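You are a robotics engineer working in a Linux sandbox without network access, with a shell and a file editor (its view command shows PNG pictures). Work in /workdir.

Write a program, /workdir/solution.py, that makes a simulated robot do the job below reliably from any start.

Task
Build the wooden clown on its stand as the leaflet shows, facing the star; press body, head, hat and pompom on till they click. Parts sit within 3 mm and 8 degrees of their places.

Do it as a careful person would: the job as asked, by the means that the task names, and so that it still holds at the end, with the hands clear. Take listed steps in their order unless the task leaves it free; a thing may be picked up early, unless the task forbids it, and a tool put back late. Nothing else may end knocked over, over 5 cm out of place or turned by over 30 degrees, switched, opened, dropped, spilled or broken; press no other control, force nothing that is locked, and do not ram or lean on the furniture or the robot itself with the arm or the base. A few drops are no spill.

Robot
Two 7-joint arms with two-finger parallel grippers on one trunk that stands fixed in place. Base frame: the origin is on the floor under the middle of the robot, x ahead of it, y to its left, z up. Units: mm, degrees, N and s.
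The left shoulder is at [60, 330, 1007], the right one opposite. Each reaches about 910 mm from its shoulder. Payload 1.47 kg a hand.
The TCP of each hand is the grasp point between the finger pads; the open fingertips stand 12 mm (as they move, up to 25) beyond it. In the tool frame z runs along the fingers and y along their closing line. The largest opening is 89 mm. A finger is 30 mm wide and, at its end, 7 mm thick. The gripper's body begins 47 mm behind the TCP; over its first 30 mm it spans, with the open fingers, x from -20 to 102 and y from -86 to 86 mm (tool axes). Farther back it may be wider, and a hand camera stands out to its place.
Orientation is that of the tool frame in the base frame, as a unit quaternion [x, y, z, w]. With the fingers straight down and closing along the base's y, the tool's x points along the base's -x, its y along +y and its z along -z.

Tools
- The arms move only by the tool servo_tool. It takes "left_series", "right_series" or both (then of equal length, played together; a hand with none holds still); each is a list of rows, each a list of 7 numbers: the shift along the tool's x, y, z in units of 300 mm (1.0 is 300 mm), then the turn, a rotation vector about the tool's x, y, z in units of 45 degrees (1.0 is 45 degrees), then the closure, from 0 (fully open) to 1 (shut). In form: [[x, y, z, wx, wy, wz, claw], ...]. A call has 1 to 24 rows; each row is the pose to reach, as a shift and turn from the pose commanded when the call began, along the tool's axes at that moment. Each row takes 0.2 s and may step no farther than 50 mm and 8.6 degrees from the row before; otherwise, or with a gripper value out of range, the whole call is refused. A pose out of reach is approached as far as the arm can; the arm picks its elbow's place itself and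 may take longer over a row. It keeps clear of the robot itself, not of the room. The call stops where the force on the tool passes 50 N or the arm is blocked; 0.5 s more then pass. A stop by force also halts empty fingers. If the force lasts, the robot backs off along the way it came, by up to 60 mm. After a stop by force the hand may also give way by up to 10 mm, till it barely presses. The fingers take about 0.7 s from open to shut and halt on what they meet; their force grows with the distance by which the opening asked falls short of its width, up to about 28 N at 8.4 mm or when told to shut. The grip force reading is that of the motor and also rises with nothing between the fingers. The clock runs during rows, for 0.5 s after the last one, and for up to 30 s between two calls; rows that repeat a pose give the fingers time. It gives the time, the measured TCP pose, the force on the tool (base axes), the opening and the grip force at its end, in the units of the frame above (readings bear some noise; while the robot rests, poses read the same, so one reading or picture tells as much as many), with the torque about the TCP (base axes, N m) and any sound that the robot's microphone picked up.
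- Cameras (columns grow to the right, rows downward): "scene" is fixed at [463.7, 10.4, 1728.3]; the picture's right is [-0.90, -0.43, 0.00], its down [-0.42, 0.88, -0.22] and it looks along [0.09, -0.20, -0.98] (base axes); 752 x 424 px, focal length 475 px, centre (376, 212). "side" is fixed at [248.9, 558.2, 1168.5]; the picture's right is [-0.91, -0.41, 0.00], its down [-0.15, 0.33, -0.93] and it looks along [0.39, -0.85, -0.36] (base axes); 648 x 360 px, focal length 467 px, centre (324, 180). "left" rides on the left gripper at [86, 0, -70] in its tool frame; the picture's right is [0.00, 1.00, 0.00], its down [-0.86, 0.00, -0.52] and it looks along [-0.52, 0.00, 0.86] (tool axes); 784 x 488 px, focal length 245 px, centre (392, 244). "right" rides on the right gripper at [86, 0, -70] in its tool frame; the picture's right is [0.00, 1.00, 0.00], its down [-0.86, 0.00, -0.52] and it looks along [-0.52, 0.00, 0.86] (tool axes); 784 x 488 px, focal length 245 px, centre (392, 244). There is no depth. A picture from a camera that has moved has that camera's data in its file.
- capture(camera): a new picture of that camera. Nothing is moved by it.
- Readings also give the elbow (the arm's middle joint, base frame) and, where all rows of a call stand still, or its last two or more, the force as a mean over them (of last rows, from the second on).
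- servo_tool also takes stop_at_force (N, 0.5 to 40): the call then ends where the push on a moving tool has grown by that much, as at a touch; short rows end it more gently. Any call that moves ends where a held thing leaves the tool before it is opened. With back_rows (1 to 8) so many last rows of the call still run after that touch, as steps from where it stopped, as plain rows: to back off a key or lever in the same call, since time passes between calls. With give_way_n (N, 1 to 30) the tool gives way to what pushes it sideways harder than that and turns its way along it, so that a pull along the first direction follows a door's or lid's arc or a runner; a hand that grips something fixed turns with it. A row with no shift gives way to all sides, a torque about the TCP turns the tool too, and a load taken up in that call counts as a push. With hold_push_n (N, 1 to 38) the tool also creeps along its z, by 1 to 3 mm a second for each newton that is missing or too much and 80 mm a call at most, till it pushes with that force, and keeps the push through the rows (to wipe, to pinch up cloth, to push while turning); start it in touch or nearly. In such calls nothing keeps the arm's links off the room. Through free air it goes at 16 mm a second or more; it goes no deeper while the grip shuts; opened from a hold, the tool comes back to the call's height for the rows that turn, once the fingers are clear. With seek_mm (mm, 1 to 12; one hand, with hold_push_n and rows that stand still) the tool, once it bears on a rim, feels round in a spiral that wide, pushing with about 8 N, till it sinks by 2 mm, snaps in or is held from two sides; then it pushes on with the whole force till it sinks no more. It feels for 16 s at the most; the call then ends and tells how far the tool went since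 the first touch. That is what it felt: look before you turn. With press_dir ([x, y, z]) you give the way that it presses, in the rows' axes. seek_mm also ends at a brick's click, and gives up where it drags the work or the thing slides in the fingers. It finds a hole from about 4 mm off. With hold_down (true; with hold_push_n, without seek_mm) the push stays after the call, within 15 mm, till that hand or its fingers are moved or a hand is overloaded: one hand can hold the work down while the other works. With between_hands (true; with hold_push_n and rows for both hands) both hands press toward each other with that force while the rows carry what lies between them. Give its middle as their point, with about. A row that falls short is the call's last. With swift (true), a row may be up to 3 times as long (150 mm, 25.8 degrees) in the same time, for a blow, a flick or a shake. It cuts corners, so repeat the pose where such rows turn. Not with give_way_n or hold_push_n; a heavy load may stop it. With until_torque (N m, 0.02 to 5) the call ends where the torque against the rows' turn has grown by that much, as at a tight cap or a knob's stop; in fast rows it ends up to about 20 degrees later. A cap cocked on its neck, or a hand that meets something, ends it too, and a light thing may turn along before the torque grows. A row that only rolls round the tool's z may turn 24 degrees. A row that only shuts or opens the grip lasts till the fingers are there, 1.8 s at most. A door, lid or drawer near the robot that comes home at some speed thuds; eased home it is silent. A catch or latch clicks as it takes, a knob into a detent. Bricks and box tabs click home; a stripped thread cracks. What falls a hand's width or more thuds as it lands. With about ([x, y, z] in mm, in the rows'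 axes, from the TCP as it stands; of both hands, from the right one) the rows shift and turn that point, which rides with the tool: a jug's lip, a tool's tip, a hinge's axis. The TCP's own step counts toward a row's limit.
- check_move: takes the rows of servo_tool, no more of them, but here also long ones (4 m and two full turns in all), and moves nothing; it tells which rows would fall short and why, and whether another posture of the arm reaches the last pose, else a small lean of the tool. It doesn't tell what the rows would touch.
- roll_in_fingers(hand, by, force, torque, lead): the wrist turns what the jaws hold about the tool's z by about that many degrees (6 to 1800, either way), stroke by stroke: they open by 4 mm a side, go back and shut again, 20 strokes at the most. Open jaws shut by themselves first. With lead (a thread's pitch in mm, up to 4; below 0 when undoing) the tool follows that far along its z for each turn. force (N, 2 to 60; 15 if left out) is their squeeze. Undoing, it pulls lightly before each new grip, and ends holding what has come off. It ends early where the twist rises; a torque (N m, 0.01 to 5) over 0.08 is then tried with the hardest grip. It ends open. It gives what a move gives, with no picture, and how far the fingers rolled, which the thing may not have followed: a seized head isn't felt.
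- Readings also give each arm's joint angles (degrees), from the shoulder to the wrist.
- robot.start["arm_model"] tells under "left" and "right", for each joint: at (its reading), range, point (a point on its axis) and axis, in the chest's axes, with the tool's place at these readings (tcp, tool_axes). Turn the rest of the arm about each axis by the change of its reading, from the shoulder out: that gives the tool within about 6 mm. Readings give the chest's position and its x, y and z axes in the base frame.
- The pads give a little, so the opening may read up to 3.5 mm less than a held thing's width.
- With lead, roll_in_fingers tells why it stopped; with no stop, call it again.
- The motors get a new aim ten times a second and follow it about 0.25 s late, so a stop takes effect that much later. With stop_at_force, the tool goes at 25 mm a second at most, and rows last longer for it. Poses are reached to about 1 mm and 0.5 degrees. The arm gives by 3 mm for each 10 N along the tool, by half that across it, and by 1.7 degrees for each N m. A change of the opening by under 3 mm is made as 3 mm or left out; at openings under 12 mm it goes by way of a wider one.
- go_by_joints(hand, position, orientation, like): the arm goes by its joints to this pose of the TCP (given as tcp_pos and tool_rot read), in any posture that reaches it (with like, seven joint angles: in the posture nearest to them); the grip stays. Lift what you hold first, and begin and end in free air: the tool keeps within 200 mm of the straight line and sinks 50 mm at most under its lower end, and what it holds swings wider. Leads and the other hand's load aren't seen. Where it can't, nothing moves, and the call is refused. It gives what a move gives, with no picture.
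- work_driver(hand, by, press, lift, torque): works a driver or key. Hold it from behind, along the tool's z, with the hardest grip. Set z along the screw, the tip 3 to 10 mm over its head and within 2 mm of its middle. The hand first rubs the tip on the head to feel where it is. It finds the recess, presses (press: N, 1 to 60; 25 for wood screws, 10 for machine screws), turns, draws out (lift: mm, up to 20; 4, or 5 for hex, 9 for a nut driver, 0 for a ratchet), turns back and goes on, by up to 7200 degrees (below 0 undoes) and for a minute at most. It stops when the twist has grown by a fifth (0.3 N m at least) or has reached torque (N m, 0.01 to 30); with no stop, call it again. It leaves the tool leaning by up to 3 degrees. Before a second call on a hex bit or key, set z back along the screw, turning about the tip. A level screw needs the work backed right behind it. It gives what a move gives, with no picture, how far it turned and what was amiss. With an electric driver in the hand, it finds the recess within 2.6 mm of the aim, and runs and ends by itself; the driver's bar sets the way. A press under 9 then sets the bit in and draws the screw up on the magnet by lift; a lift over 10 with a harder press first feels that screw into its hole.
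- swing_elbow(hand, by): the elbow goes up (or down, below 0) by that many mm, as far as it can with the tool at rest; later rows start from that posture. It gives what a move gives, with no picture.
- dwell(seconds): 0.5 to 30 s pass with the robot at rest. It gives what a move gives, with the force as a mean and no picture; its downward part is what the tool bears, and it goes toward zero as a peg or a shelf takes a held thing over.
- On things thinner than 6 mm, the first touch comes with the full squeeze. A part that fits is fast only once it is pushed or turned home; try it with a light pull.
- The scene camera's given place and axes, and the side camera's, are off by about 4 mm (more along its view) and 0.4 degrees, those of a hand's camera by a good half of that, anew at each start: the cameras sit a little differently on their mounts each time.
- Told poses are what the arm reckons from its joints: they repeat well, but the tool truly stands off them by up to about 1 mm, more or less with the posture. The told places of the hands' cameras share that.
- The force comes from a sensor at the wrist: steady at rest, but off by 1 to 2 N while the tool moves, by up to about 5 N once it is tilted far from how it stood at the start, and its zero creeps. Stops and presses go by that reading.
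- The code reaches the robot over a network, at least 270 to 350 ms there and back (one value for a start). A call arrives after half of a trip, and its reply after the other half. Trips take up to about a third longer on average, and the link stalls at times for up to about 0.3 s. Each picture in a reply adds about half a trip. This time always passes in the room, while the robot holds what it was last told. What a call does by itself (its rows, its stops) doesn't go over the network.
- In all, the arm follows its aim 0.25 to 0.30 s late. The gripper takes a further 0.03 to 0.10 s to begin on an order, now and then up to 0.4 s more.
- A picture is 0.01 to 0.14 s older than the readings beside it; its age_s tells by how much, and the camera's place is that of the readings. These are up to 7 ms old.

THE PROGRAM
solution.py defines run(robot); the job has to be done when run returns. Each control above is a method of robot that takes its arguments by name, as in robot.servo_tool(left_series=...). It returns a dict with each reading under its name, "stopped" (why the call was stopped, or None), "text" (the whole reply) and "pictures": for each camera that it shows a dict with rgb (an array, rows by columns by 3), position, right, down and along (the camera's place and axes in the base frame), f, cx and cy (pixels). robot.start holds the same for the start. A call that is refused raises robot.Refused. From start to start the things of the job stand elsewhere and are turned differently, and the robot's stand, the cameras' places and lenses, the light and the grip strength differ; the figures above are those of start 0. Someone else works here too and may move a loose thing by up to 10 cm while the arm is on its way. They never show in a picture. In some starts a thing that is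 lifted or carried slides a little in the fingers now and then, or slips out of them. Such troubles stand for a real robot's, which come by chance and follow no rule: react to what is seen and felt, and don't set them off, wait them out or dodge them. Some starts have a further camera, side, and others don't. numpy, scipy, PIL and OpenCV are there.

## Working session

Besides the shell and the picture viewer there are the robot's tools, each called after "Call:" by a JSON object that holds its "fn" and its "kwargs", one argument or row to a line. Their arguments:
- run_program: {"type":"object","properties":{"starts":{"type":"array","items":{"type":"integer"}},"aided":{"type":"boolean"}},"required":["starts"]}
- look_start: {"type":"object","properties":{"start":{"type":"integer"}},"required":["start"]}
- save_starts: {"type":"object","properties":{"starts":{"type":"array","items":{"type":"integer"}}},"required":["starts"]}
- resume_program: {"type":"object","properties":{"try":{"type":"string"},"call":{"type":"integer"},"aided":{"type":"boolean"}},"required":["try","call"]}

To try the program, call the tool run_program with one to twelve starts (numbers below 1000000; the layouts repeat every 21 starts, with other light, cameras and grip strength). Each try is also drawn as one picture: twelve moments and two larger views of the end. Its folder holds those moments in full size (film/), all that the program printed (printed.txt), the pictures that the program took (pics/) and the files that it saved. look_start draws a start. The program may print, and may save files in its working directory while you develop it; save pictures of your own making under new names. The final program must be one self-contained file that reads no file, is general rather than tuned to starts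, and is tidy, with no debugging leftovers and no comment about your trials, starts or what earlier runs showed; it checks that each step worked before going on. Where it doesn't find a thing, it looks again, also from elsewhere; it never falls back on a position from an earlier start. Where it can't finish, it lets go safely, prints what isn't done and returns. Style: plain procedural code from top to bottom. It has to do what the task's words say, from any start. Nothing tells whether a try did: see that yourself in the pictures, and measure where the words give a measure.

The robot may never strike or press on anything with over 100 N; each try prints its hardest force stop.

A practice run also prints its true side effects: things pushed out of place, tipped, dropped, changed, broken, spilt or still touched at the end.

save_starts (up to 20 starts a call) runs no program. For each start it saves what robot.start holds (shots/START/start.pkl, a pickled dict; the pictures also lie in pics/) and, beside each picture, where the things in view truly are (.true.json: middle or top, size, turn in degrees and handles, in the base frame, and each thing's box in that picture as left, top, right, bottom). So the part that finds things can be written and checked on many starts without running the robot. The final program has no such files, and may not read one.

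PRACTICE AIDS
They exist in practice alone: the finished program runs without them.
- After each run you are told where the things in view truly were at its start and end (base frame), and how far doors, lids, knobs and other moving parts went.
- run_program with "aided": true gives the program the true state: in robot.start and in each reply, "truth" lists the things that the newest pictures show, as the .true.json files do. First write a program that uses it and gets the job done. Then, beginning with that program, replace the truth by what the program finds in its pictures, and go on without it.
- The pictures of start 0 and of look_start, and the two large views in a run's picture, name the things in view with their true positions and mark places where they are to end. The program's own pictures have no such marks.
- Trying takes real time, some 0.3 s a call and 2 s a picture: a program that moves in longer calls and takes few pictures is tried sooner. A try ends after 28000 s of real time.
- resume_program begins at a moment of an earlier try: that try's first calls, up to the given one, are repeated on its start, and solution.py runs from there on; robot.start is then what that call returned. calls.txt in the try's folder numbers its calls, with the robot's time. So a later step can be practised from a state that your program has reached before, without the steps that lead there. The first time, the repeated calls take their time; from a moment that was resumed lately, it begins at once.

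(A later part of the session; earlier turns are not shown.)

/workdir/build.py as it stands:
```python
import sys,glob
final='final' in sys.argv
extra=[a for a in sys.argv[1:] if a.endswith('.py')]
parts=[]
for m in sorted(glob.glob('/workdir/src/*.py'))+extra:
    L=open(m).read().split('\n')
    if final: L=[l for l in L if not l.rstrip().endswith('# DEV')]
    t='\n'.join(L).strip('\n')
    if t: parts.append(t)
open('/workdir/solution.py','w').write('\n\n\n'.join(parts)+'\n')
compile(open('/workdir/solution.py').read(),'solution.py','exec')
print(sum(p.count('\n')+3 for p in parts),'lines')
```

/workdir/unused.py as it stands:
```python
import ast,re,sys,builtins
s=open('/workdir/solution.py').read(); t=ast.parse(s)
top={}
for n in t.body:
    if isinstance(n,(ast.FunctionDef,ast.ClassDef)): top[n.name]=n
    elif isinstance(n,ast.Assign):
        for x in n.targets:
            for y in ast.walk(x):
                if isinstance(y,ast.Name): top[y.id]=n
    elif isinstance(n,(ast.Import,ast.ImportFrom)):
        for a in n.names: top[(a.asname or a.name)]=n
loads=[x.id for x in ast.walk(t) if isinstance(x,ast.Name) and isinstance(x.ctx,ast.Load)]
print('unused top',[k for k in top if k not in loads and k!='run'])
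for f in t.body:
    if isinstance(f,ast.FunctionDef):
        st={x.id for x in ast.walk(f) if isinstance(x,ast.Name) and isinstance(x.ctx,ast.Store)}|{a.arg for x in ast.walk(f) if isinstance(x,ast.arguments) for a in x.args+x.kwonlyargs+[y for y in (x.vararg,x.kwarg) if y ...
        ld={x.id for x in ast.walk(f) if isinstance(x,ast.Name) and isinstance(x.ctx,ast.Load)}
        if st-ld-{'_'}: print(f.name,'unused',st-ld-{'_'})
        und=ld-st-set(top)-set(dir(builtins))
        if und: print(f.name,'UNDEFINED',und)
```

```bash
cd /workdir; cat src/f_plan.py
```

```text
# ---------------------------------------------------------------- planning grips

TIP_SPOTS = ((0, 5.2), (0, 3.8), (11.2, 3.5), (-11.2, 3.5))    # on the pad: off its middle, and back from its tip
DEEP_SPOTS = ((0, 12), (0, 6), (8, 7), (-8, 7))
PINCHES = dict(     # where the pads meet a part, its width there, their closing line, an axis it may turn about, a cost
    shoe=[((0, 0, 6.5), 20.8, 0, None, 0), ((0, -9.4, 5.2), 23.0, 0, None, 0), ((0, -18.8, 5.2), 23.0, 0, None, 0.5),
          ((0, -10, 5.2), 40.9, 1, None, 2.5)],
    frill=[((0, 0, 6.5), 25.8, 0, None, 0)],
    bead=[((0, 0, 12), 25.6, 0, None, 0)],
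    body=[((0, 0, 18), 58.4, 0, None, 0), ((0, 0, 18), 37.6, 1, None, 0)],
    arm=[((3, 0, 8), 15.0, 1, 0, 1.5), ((18, 0, 8), 14.2, 1, 0, 0), ((28, 0, 8), 13.6, 1, 0, 0),
         ((19.1, 0, 8), 53.8, 0, None, 1.5)],
    ruff=[((0, 0, 6.5), 53.0, 0, None, 0)],
    head=[((0, 0, 20), 46.4, 0, 2, 0)],
    hair=[((0, 0, 6.5), 44.0, 0, None, 0)],
    hat=[((0, 0, 6.5), 29.0, 0, None, 0)],
    pompom=[((0, 0, 6.5), 17.0, 0, None, 0)],
    balloon=[((0, 0, 101), 26.7, 0, None, 0), ((0, 0, 64), 4.9, 0, None, 0), ((0, 0, 45), 4.9, 0, None, 0)])
PLAY = 8.0             # by so much the fingers open wider than a part, at least
BACK_OFF = 45.0        # from so far back along the fingers a hand comes in
HOVER = 14.0           # so high over its peg a part is lined up
LIFT = 35.0            # so high a part is raised before it is carried off
REGRIP_COST = 7.0


def grips_for(part):
    """Ways to hold a part: the tool's poses in the part's frame, the widths held, and a cost for slight holds."""
    kind, up = part['kind'], part['pose'][2, :3]
    spots = np.array(DEEP_SPOTS if kind in ('bead', 'body', 'head', 'balloon') else TIP_SPOTS, float)
    pitches = np.arange(0, 360, 15.0)
    found = []
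    for middle, width, closing, axis, toll in PINCHES[kind]:
        lines = np.eye(3)[[closing]]
        if axis is not None:
            level = unit(np.cross(np.eye(3)[axis], up + 1e-3))
            lines = from_vector(np.arange(0, 180, 15.0)[:, None] * np.eye(3)[axis]) @ level
        down = np.eye(3)[2 if axis is None else axis] * -1
        axes = np.stack([np.cross(lines, down), lines, np.tile(down, (len(lines), 1))], -1)
        axes = (axes[:, None, None] @ turn('YZ', pitches[:, None], np.array([0, 180]))).reshape(-1, 3, 3)
        held = frame(np.c_[-spots[:, 0], 0 * spots[:, 0], spots[:, 1] - fingertip(width)])
        tools = (frame(middle, axes[:, None]) @ held).reshape(-1, 4, 4)
        slight = np.tile(4 / np.minimum(15 - np.abs(spots[:, 0]), spots[:, 1]), len(axes))
        if kind == 'arm':
            pin = apply(invert(tools), MODELS[kind]['marks'])
            slight += 2 * ((np.abs(pin[..., 0]) < 17) & (pin[..., 2] < fingertip(width) + 2)).mean(1)
        fits = hand_gap(tools, width + 4, MODELS[kind]['points'][::2], 2) > 0.8
        found.append((tools[fits], np.full(fits.sum(), width), slight[fits] + toll))
    return [np.concatenate(column) for column in zip(*found)]


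def odd_grips(part, count=1000):
    """Like grips_for, for a part that is hard to get at: any way from above in which the pads squeeze it squarely."""
    model = MODELS[part['kind']]
    points = model['points'][thin_out(model['points'], 2 + model['radius'] / 20)]
    tilts, lying = RNG.uniform(0, 75, count), apply(part['pose'], points)
    rolls = RNG.choice([0, 180], count) + RNG.uniform(-90, 90, count) * np.minimum(1, 12 / (tilts + 1))
    axes = aim(RNG.uniform(-90, 90, count), tilts, rolls)
    tips = lying[RNG.integers(len(points), size=(2, count))].mean(0)
    tips += (axes @ RNG.uniform((-14, 0, 0), (14, 0, 12), (count, 3))[..., None])[..., 0]
    tips[:, 2] = np.maximum(tips[:, 2], lying[:, 2].min() + 2 + np.abs(axes[:, 2, :2]) @ (15.5, 22))
    tips, axes = apply(invert(part['pose']), tips), part['pose'][:3, :3].T @ axes
    local = apply(invert(frame(tips, axes)), points)
    margins = np.minimum(15 - np.abs(local[..., 0]), -local[..., 2])
    across = np.where((margins > 0) & (local[..., 2] > -38), local[..., 1], np.nan)
    across[:, 0] = np.where(np.isnan(across).all(1), 0, across[:, 0])
    sides = np.nanmin(across, 1), np.nanmax(across, 1)
    touching = [np.abs(across - side[:, None]) < 0.7 for side in sides]
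    first, second = ((local * touch[..., None]).sum(1) / touch.sum(1)[:, None] for touch in touching)
    margins = np.minimum(*[np.where(touch, margins, 0).max(1) for touch in touching])
    widths = np.ceil((sides[1] - sides[0]) / 2) * 2
    skews = angle_between(second - first, (0, 1, 0))
    good = (margins > 3) & (skews < 22) & (widths > 3) & (widths < 70)
    tips, axes, widths = (tips + axes[:, :, 1] * (sides[0] + sides[1])[:, None] / 2)[good], axes[good], widths[good]
    tools = backed(frame(tips, axes), fingertip(widths)[:, None])
    fits = np.zeros(len(tools), bool)
    for width in np.unique(widths):
        fits[widths == width] = hand_gap(tools[widths == width], width + 4, points, 2) > 0.8
    slight = 2 + (4 / np.maximum(margins, 1) + skews / 10)[good] + length(tips - model['middle']) / 15
    return tools[fits], widths[fits], slight[fits]


def flip(kind):
    """Turns a two-sided ring over, in its own frame."""
    return frame(2 * MODELS[kind]['middle'][2] * UP, turn('X', 180))


def alike_poses(kind, pose):
    """All the poses in which a part fills the same place."""
    if kind not in ROUND:
        return pose[None]
    up = pose[2, :3]
    spins = frame(rotation=turn('Z', np.arange(0, 360, 15.0) + (heading(up) + 90 if abs(up[2]) < 0.9 else 0)))
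    return pose @ (np.r_[spins, spins @ flip(kind)] if kind in TWO_SIDED and up[2] < 0.7 else spins)


def rate(hand, tools, widths, obstacles, rise, alone=False):
    """What it costs a hand to hold something at each tool pose, to back off and to rise; and its postures."""
    costs, postures = np.full(len(tools), np.inf), np.zeros((len(tools), 7))
    wrists = backed(tools, 250)[:, :3, 3]
    near = np.flatnonzero((length(wrists - ARMS[hand]['pivots'][1]) < 740) & (room_gap(wrists) > 55))
    smear = np.concatenate([obstacles - drop * UP for drop in np.linspace(0, rise, int(rise / 5) + 2)])
    smear = np.concatenate([obstacles, smear[thin_out(smear, 3)]])
    smear = smear[smear[:, 2] > ROOM['top']]
    for width in np.unique(widths[near]):
        live = near[widths[near] == width]
        for opening in (width, width + PLAY):
            corners = np.concatenate([piece['corners'] for piece in hand_pieces(opening)])
            live = live[room_gap(apply(tools[live], corners[:16])).min(1) > 1]
            live = live[room_gap(apply(tools[live], corners[16:])).min(1) > 3]
        if not len(live):
            continue
        joints, reached = inverse(hand, tools[live])
        live, joints = live[reached], joints[reached]
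        gaps = np.full(len(live), 12.0)
        for opening in (width + PLAY, width):
            gaps = np.minimum(gaps, hand_gap(tools[live], opening, smear, 12))
            live, joints, gaps = live[gaps > 1], joints[gaps > 1], gaps[gaps > 1]
        if not len(live):
            continue
        fine = hand_gap(backed(tools[live], BACK_OFF / 2), width + PLAY, obstacles, 12) > 1
        effort, room = 0, 60
        for poses in (tools[live], backed(tools[live], BACK_OFF), shifted(tools[live], rise * UP)):
            moved, reached = glided(hand, poses, joints)
            fine &= reached & (np.abs(moved - joints).max(1) < 40)
            effort = np.maximum(effort, strain(moved))
            room = np.minimum(room, arm_gaps(hand, moved, obstacles, None if alone else ARMS[OTHER[hand]]['parked']))
        sight = angle_between(tools[live, :3, :3] @ (-1, 0, 1), -UP)
        cost = (4 * effort + 3 * np.maximum(0, 1 - gaps / 8) ** 2 + 3 * np.maximum(0, 1 - room / 40) ** 2
                + 0.5 * (sight / 45) ** 2)
        costs[live], postures[live] = np.where(fine & (room > 8), cost, np.inf), joints
    return costs, postures


def rate_places(hand, places, grips, widths, obstacles, rise, load=None):
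    """For rows of alike part poses and some grips: the least costs, with their part poses and postures.

    It costs more if the points of a load can't be brought in along the fingers.
    """
    tools = places[:, None] @ grips[None, :, None]
    shape, tools = tools.shape[:3], tools.reshape(-1, 4, 4)
    costs, postures = rate(hand, tools, np.broadcast_to(widths[:, None], shape).ravel(), obstacles, rise)
    live = np.isfinite(costs)
    if load is not None and live.any():
        swept = load - tools[live, None, None, :3, 2] * np.arange(10, 61, 10)[:, None, None]
        costs[live] += 6 * (KDTree(obstacles).query(swept, distance_upper_bound=6)[0].min((1, 2)) < 6)
    costs = costs.reshape(shape)
    row, grip, best = np.arange(len(places))[:, None], np.arange(len(grips)), costs.argmin(2)
    return costs.min(2), places[row, best], postures.reshape(shape + (7,))[row, grip, best]


def seats_of(kind):
    return [frame(seat[:3], turn('Z', seat[3])) for seat in STEPS[kind]['seats']]


def holder_of(part):
    return next((hand for hand in HANDS if ARMS[hand]['load'] is part), None)


def obstacles_besides(part):
    return np.concatenate([points_of([thing for thing in standing_things() if thing is not part]), ROOM['clutter']])


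def rate_seats(hand, part, seats, grips, widths):
    """Like rate_places, for the best of some seats.  A ring is let go just over its seat, or higher up at a cost."""
    kind, obstacles, entry = part['kind'], obstacles_besides(part), STEPS[part['kind']]['entry']
    costs, places, postures = np.full(len(grips), np.inf), np.zeros((len(grips), 4, 4)), np.zeros((len(grips), 7))
    stick = seats[0][:3, 3] + np.arange(entry + HOVER, 125, 6)[:, None] * UP if kind == 'balloon' else None
    lowest, highest = 3 * (kind in TWO_SIDED), 22 if kind == 'shoe' else (entry - 7) * (kind in LOOSE)
    for drop in [drop for drop in (lowest, lowest + 6, 13, 22, 33) if drop <= highest]:
        toll = np.sqrt((drop - lowest) / 4) * (1 if kind in ROUND else 2.5)
        open_ = np.flatnonzero(costs > toll + 1)
        rows = np.concatenate([alike_poses(kind, shifted(seat, drop * UP)) for seat in seats])[None]
        rated = rate_places(hand, rows, grips[open_], widths[open_], obstacles, entry - drop + HOVER, stick)
        cost, place, posture = (column[0] for column in rated)
        better = cost + toll < costs[open_]
        chosen = open_[better]
        costs[chosen], places[chosen], postures[chosen] = cost[better] + toll, place[better], posture[better]
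    return costs, places, postures


def free_spots(part, count):
    """Roomy spots on the table, within easy reach."""
    spots = np.mgrid[ROOM['front'] + 65:730:12, ROOM['wall'] + 110:170:12].reshape(2, -1).T
    taken = obstacles_besides(part)
    room = length(spots[:, None] - taken[thin_out(taken * [1, 1, 0], 6), :2]).min(1) - MODELS[part['kind']]['radius']
    worth = np.where(room > 8, np.minimum(room, 50) - length(spots - (600, -90)) / 12, -np.inf)
    found = []
    while len(found) < count and np.isfinite(worth.max()):
        found.append(np.r_[spots[worth.argmax()], 0])
        worth[length(spots - found[-1][:2]) < 90] = -np.inf
    return found


def resting_places(part):
    """Rows of alike poses in which a part may be set down, what each costs, and the row in which it comes to rest.

    The hat may also be let go leaning on its brim, from where it drops upright.
    """
    kind = part['kind']
    rests, others = [np.eye(3)] * (kind not in ('arm', 'balloon')), MODELS[kind]['rests']
    while len(others) and len(rests) < 4:
        close = angle_between(others[:, None, 2], others[:, 2]) < 25
        common = close.sum(1).argmax()
        if all(angle_between(others[common, 2], rest[2]) > 40 for rest in rests) and not (
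                kind in ROUND and any(abs(others[common, 2, 2] - rest[2, 2]) < 0.3 for rest in rests)):
            rests.append(others[common])
        others = others[~close[common]]
    rows, costs, ends, leans = [], [], [], (25, 35) * (kind == 'hat')
    for spot in free_spots(part, 3):
        upright = len(rows)
        for rest, lean in [(rest, 0) for rest in rests] + [(turn('X', lean), lean) for lean in leans]:
            flat = abs(rest[2, 2]) > 0.95
            for yaw in [0] if flat and kind in ROUND else range(0, 360, 30):
                ends.append(upright if lean else len(rows))
                rows.append(alike_poses(kind, set_on_table(kind, turn('Z', yaw) @ rest, spot, 5 * (lean > 0))))
                costs.append(0.0 if flat else 2.0 + lean / 5)
    widest = max(map(len, rows), default=1)
    rows = np.array([np.resize(row, (widest, 4, 4)) for row in rows]).reshape(-1, widest, 4, 4)
    return rows, np.array(costs), np.array(ends, int)


def rate_meetings(grips, widths):
    """For each pair of grips what it costs that both hands hold the part at once."""
    gaps = np.full((len(grips), len(grips)), -1.0)
    apart = angle_between(grips[:, None, :3, 2], grips[:, :3, 2])
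    for width in np.unique(widths):
        for i in np.flatnonzero(widths == width):
            others = np.flatnonzero(apart[i] > 80)
            points = hand_points(width + PLAY)
            points = apply(grips[i], points[(points[:, 2] > -12) | (np.arange(len(points)) % 4 == 0)])
            for other in np.unique(widths[others]):
                same = others[widths[others] == other]
                gaps[i, same] = hand_gap(grips[same], other + PLAY, points, 10)
    gaps = np.minimum(gaps, gaps.T)
    return np.where(gaps > 2.5, 4 * np.maximum(0, 1 - gaps / 9) ** 2 + ((apart - 150) / 60) ** 2, np.inf)


def first_holds(part, obstacles):
    """Grips, their widths, their costs as later grips, and for each hand their rating as the first grip."""
    grips, widths, slight = grips_for(part)
    hand = holder_of(part)
    if hand:
        grips, widths = np.r_[[invert(ARMS[hand]['grip'])], grips], np.r_[ARMS[hand]['width'], widths]
        costs = np.r_[0, np.full(len(slight), np.inf)]
        return grips, widths, np.r_[np.inf, slight], {hand: [costs], OTHER[hand]: [costs + np.inf]}
    plain, rounds = len(grips), 12 + 4 * min(part.get('setbacks', 0), 4)
    picks = rate_picks(part, alike_poses(part['kind'], part['pose']), grips, widths, slight, obstacles)
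    if min(picks[hand][0].min() for hand in HANDS) > 6:
        odd = [np.concatenate(column) for column in zip(*[odd_grips(part) for _ in range(rounds)])]
        more = rate_picks(part, part['pose'][None], *odd, obstacles)
        grips, widths, slight = map(np.concatenate, zip((grips, widths, slight), odd))
        picks = {hand: list(map(np.concatenate, zip(picks[hand], more[hand]))) for hand in HANDS}
    slight[plain:] = np.inf
    return grips, widths, slight, picks


def pick_cost(part, obstacles=None):
    picks = first_holds(part, obstacles_besides(part) if obstacles is None else obstacles)[3]
    return min(rating[0].min() for rating in picks.values())


def rate_picks(part, poses, grips, widths, slight, obstacles):
    """For each hand, how well some grips lift a part from where it lies.  After misses, chance has a say."""
    picks = {}
    for hand in HANDS:
        rated = rate_places(hand, poses[None], grips, widths, obstacles, LIFT)
        costs, places, postures = (column[0] for column in rated)
        picks[hand] = [costs + slight + part.get('misses', 0) * RNG.random(len(grips)), places, postures]
    return picks


def plan_moves(part, seats, shun_hold=False):
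    """The cheapest way that takes a part to a seat, by way of other grips if need be, up to where it is let go.

    A move names an action ('pick', 'pass', 'set down' or 'mount'), the hand, the grip with its
    width and, except for passing, the part's pose and the arm's posture.  If there is no way, the
    part is at most picked up.  A hold that is shunned is changed before the part is mounted.
    """
    grips, widths, slight, picks = first_holds(part, obstacles_besides(part))
    index = np.flatnonzero(np.isfinite(np.minimum(*[picks[hand][0] for hand in HANDS])))
    if not len(index):
        return []
    for regrip in (False, True):
        if regrip:
            spare = RNG.permutation(np.flatnonzero(np.isfinite(slight)))[:900]
            ranks = [picks[hand][0] for hand in HANDS] + [np.full(len(grips), np.inf) for hand in HANDS]
            for hand, rank in zip(HANDS, ranks[2:]):
                rank[spare] = rate_seats(hand, part, seats, grips[spare], widths[spare])[0] + slight[spare]
            best = [np.argsort(rank + 1.5 * RNG.random(len(rank)))[:min(50, np.isfinite(rank).sum())] for rank in ranks]
            index = np.unique(np.concatenate(best + [spare[:50]]))
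        mounts = {hand: rate_seats(hand, part, seats, grips[index], widths[index]) for hand in HANDS}
        if shun_hold:
            mounts[holder_of(part)][0][0] = np.inf
        ways = {hand: mounts[hand][0][None] for hand in HANDS}
        if regrip:
            places, tolls, ends = resting_places(part)
            rests = {hand: rate_places(hand, places, grips[index], widths[index], obstacles_besides(part), LIFT)
                     for hand in HANDS}
            meetings = rate_meetings(grips[index], widths[index])
            for _ in range(3):
                onward = {hand: ways[hand].min(0) + slight[index] + REGRIP_COST for hand in HANDS}
                from_rest = tolls + np.minimum(*[(rests[hand][0] + onward[hand]).min(1) for hand in HANDS])[ends]
                ways = {hand: np.r_[mounts[hand][0][None], meetings.T + onward[OTHER[hand]][:, None],
                                    rests[hand][0] + from_rest[:, None]] for hand in HANDS}
        totals = np.array([picks[hand][0][index] + ways[hand].min(0) for hand in HANDS])
        if totals.min() < REGRIP_COST + 3 * (not holder_of(part)):
            break
    if not np.isfinite(totals.min()):
        hand = min(HANDS, key=lambda hand: picks[hand][0].min())
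        return [] if holder_of(part) else [move_of('pick', hand, grips, widths, picks[hand], picks[hand][0].argmin())]
    side, i = np.unravel_index(totals.argmin(), totals.shape)
    hand = HANDS[side]
    log('plan', part['kind'], hand, 'total %.1f' % totals.min(), 'first %.1f' % picks[hand][0][index[i]], 'grips', len(grips), len(index))  # DEV
    moves = [] if holder_of(part) else [move_of('pick', hand, grips, widths, picks[hand], index[i])]
    while 0 < ways[hand][:, i].argmin() <= len(index):
        hand, i = OTHER[hand], ways[hand][:, i].argmin() - 1
        moves.append(dict(action='pass', hand=hand, grip=grips[index[i]], width=widths[index[i]]))
    row = ways[hand][:, i].argmin() - 1 - len(index)
    action, rated = ('mount', mounts[hand]) if row < 0 else ('set down', [column[row] for column in rests[hand]])
    return moves + [move_of(action, hand, grips[index], widths[index], rated, i)]


def move_of(action, hand, grips, widths, rated, i):
    return dict(action=action, hand=hand, grip=grips[i], width=widths[i], place=rated[1][i], posture=rated[2][i])


def plan_aside(part):
    """Moves that take a part out of the way in good time, if the growing clown would hem it in."""
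    kind, kinds = part['kind'], list(STEPS)
    earlier = kinds[:kinds.index(kind)]
    clown = [dict(kind=each, pose=the('stand')['pose'] @ seat) for each in earlier + ['arm'] * (kind == 'arm')
             for seat in seats_of(each)]
    coming = points_of(clown + [thing for thing in known_things(part) if thing['kind'] not in earlier])
    coming = np.concatenate([coming, ROOM['clutter']])
    limit = pick_cost(part, coming) - REGRIP_COST
    if limit < 0:
        return []
    obstacles, choices = obstacles_besides(part), []
    grips, widths, _, picks = first_holds(part, obstacles)
    spots = [spot for spot in free_spots(part, 5) if length(spot[:2] - the('stand')['pose'][:2, 3]) > 120]
    axes = turn('Z', np.arange(0, 360, 20.0)) @ part['pose'][:3, :3]
    for hand in HANDS:
        index = np.argsort(picks[hand][0])[:min(40, (picks[hand][0] < limit).sum())]
        for spot in spots if len(index) else []:
            places = set_on_table(kind, axes, spot)[None]
            rated = [column[0] for column in rate_places(hand, places, grips[index], widths[index], obstacles, LIFT)]
            totals = picks[hand][0][index] + rated[0]
            i = totals.argmin()
            choices.append((totals[i], [move_of('pick', hand, grips, widths, picks[hand], index[i]),
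                                        move_of('set down', hand, grips[index], widths[index], rated, i)]))
    cost, moves = min(choices, key=lambda choice: choice[0], default=(np.inf, []))
    log('aside', kind, 'limit %.1f cost %.1f' % (limit, cost))  # DEV
    if np.isfinite(cost):
        return moves
    return [move for move in plan_shove(part, coming) if move['frees'] or np.isinf(limit)] if limit > 3 else []


def poking_axes(count, spread):
    """Tool axes that lean at random within some spread of azimuths, and the corners of the shut pads turned by them."""
    rolls = RNG.choice(4, count) * 90 + RNG.normal(0, 5, count)
    axes = aim(RNG.uniform(-spread, spread, count), RNG.uniform(0, 65, count), rolls)
    return axes, np.concatenate([piece['corners'] for piece in hand_pieces(0)[:2]]) @ np.swapaxes(axes, 1, 2)


def shoving_tools(own, way, count=1500):
    """Poses of the shut fingers for moving a part (its points) some way: behind it, or on it if it is low.

    Also gives how far each is behind the part, and a cost for narrow or glancing pushes.
    """
    middle, bottom, across = own.mean(0), own[:, 2].min(), np.cross(UP, way)
    crest = own[(own[:, 2] - 0.1 * length((own - middle)[:, :2]) ** 2).argmax()]
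    axes, corners = poking_axes(count, 110)
    on_top = RNG.random(count) < 0.5 * (crest[2] - bottom < 18)
    behind, aside = RNG.uniform((5, -12), (25, 12), (count, 2)).T * ~on_top
    rear = middle + np.c_[-behind - ((middle - own) @ way).max(), aside] @ [way, across]
    rear[:, 2] = bottom
    lowest = corners[..., 2:] < corners[..., 2:].min(1, keepdims=True) + 1.5
    tools = frame(np.where(on_top[:, None], crest, rear) + 3 * UP - (corners * lowest).sum(1) / lowest.sum(1), axes)
    costs = np.where(on_top, 3, 5 * (1 - np.abs(axes[:, :, 0] @ across)) + np.abs(aside) / 6)
    return tools, behind, np.where(on_top | (axes[:, :, 2] @ way > -0.5), costs + RNG.random(count), np.inf)


def best_stroke(own, obstacles, tools, slight, paths, on_top):
    """Of some strokes at a part (its points), each from a pose by a row of shifts, the one that a hand makes best."""
    shut, moves = np.zeros(len(tools)), []
    for hand in HANDS:
        costs, postures = rate(hand, tools, shut, np.r_[obstacles, own], 0)
        costs += slight
        for shifts in np.swapaxes(paths, 0, 1):
            live = np.isfinite(costs)
            costs[live] += rate(hand, shifted(tools, shifts)[live], shut[live], obstacles, 0)[0] / paths.shape[1]
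        i = costs.argmin()
        moves.append(dict(action='shove', cost=costs[i], hand=hand, tool=tools[i], posture=postures[i], path=paths[i],
                          on_top=on_top[i]))
    return min(moves, key=lambda move: move['cost'])


def plan_shove(part, coming):
    """The best shove, as a list of one move or none, that frees a hemmed-in part of some coming obstacles."""
    model, start, own = MODELS[part['kind']], part['pose'], points_of([part])
    obstacles, strokes, choices = obstacles_besides(part), np.arange(0, 76, 5.0), []
    near = obstacles[length(obstacles - centre_of(part)) < model['radius'] + 90]
    for way in turn('Z', np.arange(0, 360, 30.0) + heading(the('stand')['pose'][:3, 0]))[:, :, 0]:
        passed = shifted(start, strokes[:, None] * way)
        gaps = distance_to(model['core'], apply(invert(passed), near)).min(1, initial=20)
        ends = own[::10] + strokes[:, None, None] * way
        free = (gaps > min(gaps[0], 2) - 2) & (edge_gap(ends).min(1) > min(25, edge_gap(own).min() - 1))
        stroke = strokes[np.minimum.accumulate(free & (ends[..., 0].min(1) > ROOM['front'] + 45))].max(initial=0)
        if stroke < 25:
            continue
        tools, behind, slight = shoving_tools(own, way)
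        paths = np.outer(stroke + np.maximum(0, behind - 8), (0.25, 0.5, 0.75, 1))[..., None] * way
        move = best_stroke(own, obstacles, tools, slight, paths, behind == 0)
        if np.isfinite(move['cost']):
            pushed = dict(part, pose=shifted(start, stroke * way))
            cost, apart = pick_cost(pushed, coming), length(centre_of(pushed) - centre_of(the('stand')))
            move.update(cost=move['cost'] + 2 * min(15, cost) - apart / 8, frees=np.isfinite(cost))
            choices.append(move)
            log('shove', heading(way).round(), stroke, move['hand'], 'on top' * int(move['on_top']), 'cost %.1f' % move['cost'])  # DEV
    return sorted(choices, key=lambda move: move['cost'])[:1]


def plan_swivel(shoe, place, count=4000):
    """A stroke that pushes the toe of a placed shoe round its peg towards its place, clear of the other shoe."""
    side, toe, own = np.sign(shoe['seat'][0, 3]), MODELS['shoe']['pieces'][1], points_of([shoe])
    spin = side * ((side * misfit('shoe', shoe['pose'], place)[3] + 90) % 360 - 90)
    if 'goal' in DEV: spin = spin - side * DEV['goal']; place = place @ frame(rotation=turn('Z', side * DEV.pop('goal')))  # DEV
    obstacles = np.r_[obstacles_besides(shoe), own[length((own - place[:3, 3])[:, :2]) < 11]]
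    for swing in np.clip(spin, (-60, -30), (60, 30)):
        poses = place @ frame(rotation=turn('Z', spin - np.linspace(0, swing, 5)))
        toes, rim = apply(poses, toe['middle'][None])[:, 0], apply(poses[0], toe['corners'])
        slants, dips = RNG.uniform((abs(swing) / 2 - 60, 0), (60 - abs(swing) / 2, 25), (count, 2)).T
        normals = turn('ZY', heading(toes[-1] - toes[0]) + slants, dips)[:, :, 0]
        axes, corners = poking_axes(count, 180)
        tips = corners[np.arange(count), (corners * normals[:, None]).sum(2).argmax(1)]
        leads = unit(normals * [1, 1, 0])
        tools = frame(rim[(normals @ rim.T).argmin(1)] - tips - 7 * leads, axes)
        paths = 8.5 * leads[:, None] + toes - toes[0]        # a little past the touch, for the play on the peg
        move = best_stroke(own, obstacles, tools, (slants / 30) ** 2 + dips / 20, paths, np.zeros(count, bool))
        log('plan swivel', 'spin %.0f' % spin, swing, move['hand'], 'cost %.1f' % move['cost'], move['tool'][:3, 2], move['tool'][:3, 1], move['path'][0], move['path'][-1])  # DEV
        if np.isfinite(move['cost']):
            return dict(move, place=poses[-1], whole=swing == spin)
    raise Setback('no hand gets at the shoe in its place')


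def plan_touch(part, grips, widths, slight, goal):
    """The best of some grips for taking a placed part where it is, and moving it a little to a goal."""
    lying, obstacles = alike_poses(part['kind'], part['pose'])[None], obstacles_besides(part)
    change, choices = goal @ invert(part['pose']), []
    for hand in HANDS:
        rated = [column[0] for column in rate_places(hand, lying, grips, widths, obstacles, 0)]
        costs = rated[0] + slight + part.get('misses', 0) * RNG.random(len(grips))
        live = np.flatnonzero(np.isfinite(costs))
        costs[live] += rate(hand, change @ rated[1][live] @ grips[live], widths[live], obstacles, 0)[0]
        choices.append((costs.min(), move_of('pick', hand, grips, widths, rated, costs.argmin())))
    cost, move = min(choices, key=lambda choice: choice[0])
    log('plan touch', part['kind'], move['hand'], 'cost %.1f' % cost, 'tilt %.0f' % angle_between((move['place'] @ move['grip'])[:3, 2], -UP))  # DEV
    if not np.isfinite(cost):
        raise Setback('no hand gets at the %s in its place' % part['kind'])
    return move


def pressing_grips(kind):
    """Grips of the peg on top of a part in which the lowest edges of the fingertips bear on the part."""
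    height, width = CLICKING[kind]
    azimuths, tilts, rolls = np.array(np.meshgrid(np.arange(0, 1 if kind in ROUND else 360, 15.0),
                                                  np.arange(10, 51, 10.0), (0.0, 180.0))).reshape(3, -1)
    corners = np.c_[np.where(rolls == 0, -14, 14), 0 * rolls, 0 * rolls + fingertip(width)]
    grips = frame((height + 1.2) * UP, aim(azimuths, tilts, rolls)) @ frame(-corners)
    return grips, np.full(len(grips), width), tilts / 15
```

```bash
cd /workdir; ./py build.py final; ./py -m py_compile solution.py && echo ok; wc solution.py; grep -n -E "DEV|log\(|keep\(|truth|pickle|json" solution.py; awk 'length>120' solution.py | wc -l; ./py unused.py; ./py build.py; cat smoke.py | head -40
```

```text
3004 lines
ok
  3002  19330 156952 solution.py
341:    levels = np.log((np.arange(64) * 4 + 2 + 6.0) / 134)
802:        grey = np.log(picture['rgb'].mean(2) + 10)
807:        speckle = np.log(speckle[row, column] + 1e-3)
0
unused top []
3088 lines
"""offline: study() on the survey pictures of some runs, and a first plan"""
from dev import *
for run in sys.argv[1:]:
    run=os.path.basename(run); n=int(run.split('start')[-1])%21
    load_arms(pickle.load(open(f'/workdir/shots/{n%20}/start.pkl','rb')))
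    ps=[loadpic(f) for f in sorted(glob.glob(f'/workdir/runs/{run}/p0*.png'))[:12]]
    ROOM.update(top=740.0, front=490.0, wall=-480.0, leaflet=([0],[845.0]), clutter=np.zeros((0, 3))); THINGS.clear()
    for p in ps: p['pose']=p['told']
    for h in HANDS: ARMS[h]['parked']=inverse(h,PARKING[h])[0][0]
    DEV['out']=open('/tmp/smoke_%s.log'%run,'w'); study(ps)
    old=pickle.load(open(sorted(glob.glob(f'/workdir/runs/{run}/p*.pkl'))[12],'rb'))['things']
    worst=[]
    for t in THINGS:
        if t['pose'] is None: worst.append(t['kind']+' LOST'); continue
        o=min([o for o in old if o['kind']==t['kind'] and o['pose'] is not None],key=lambda o:length(centre_of(o)-centre_of(t)),default=None)
        if o is None: worst.append(t['kind']+' new'); continue
        d=length(centre_of(o)-centre_of(t)); a=length(to_vector(o['pose'][:3,:3]@t['pose'][:3,:3].T)) if t['kind'] not in ROUND else angle_between(o['pose'][:3,2],t['pose'][:3,2])
        if d>1.5 or a>15 or t['score']<o['score']-0.1: worst.append('%s d%.1f a%.0f %.2f/%.2f'%(t['kind'],d,a,t['score'],o['score']))
    print(run,len(ROOM['clutter']),' | '.join(worst),flush=True)
```

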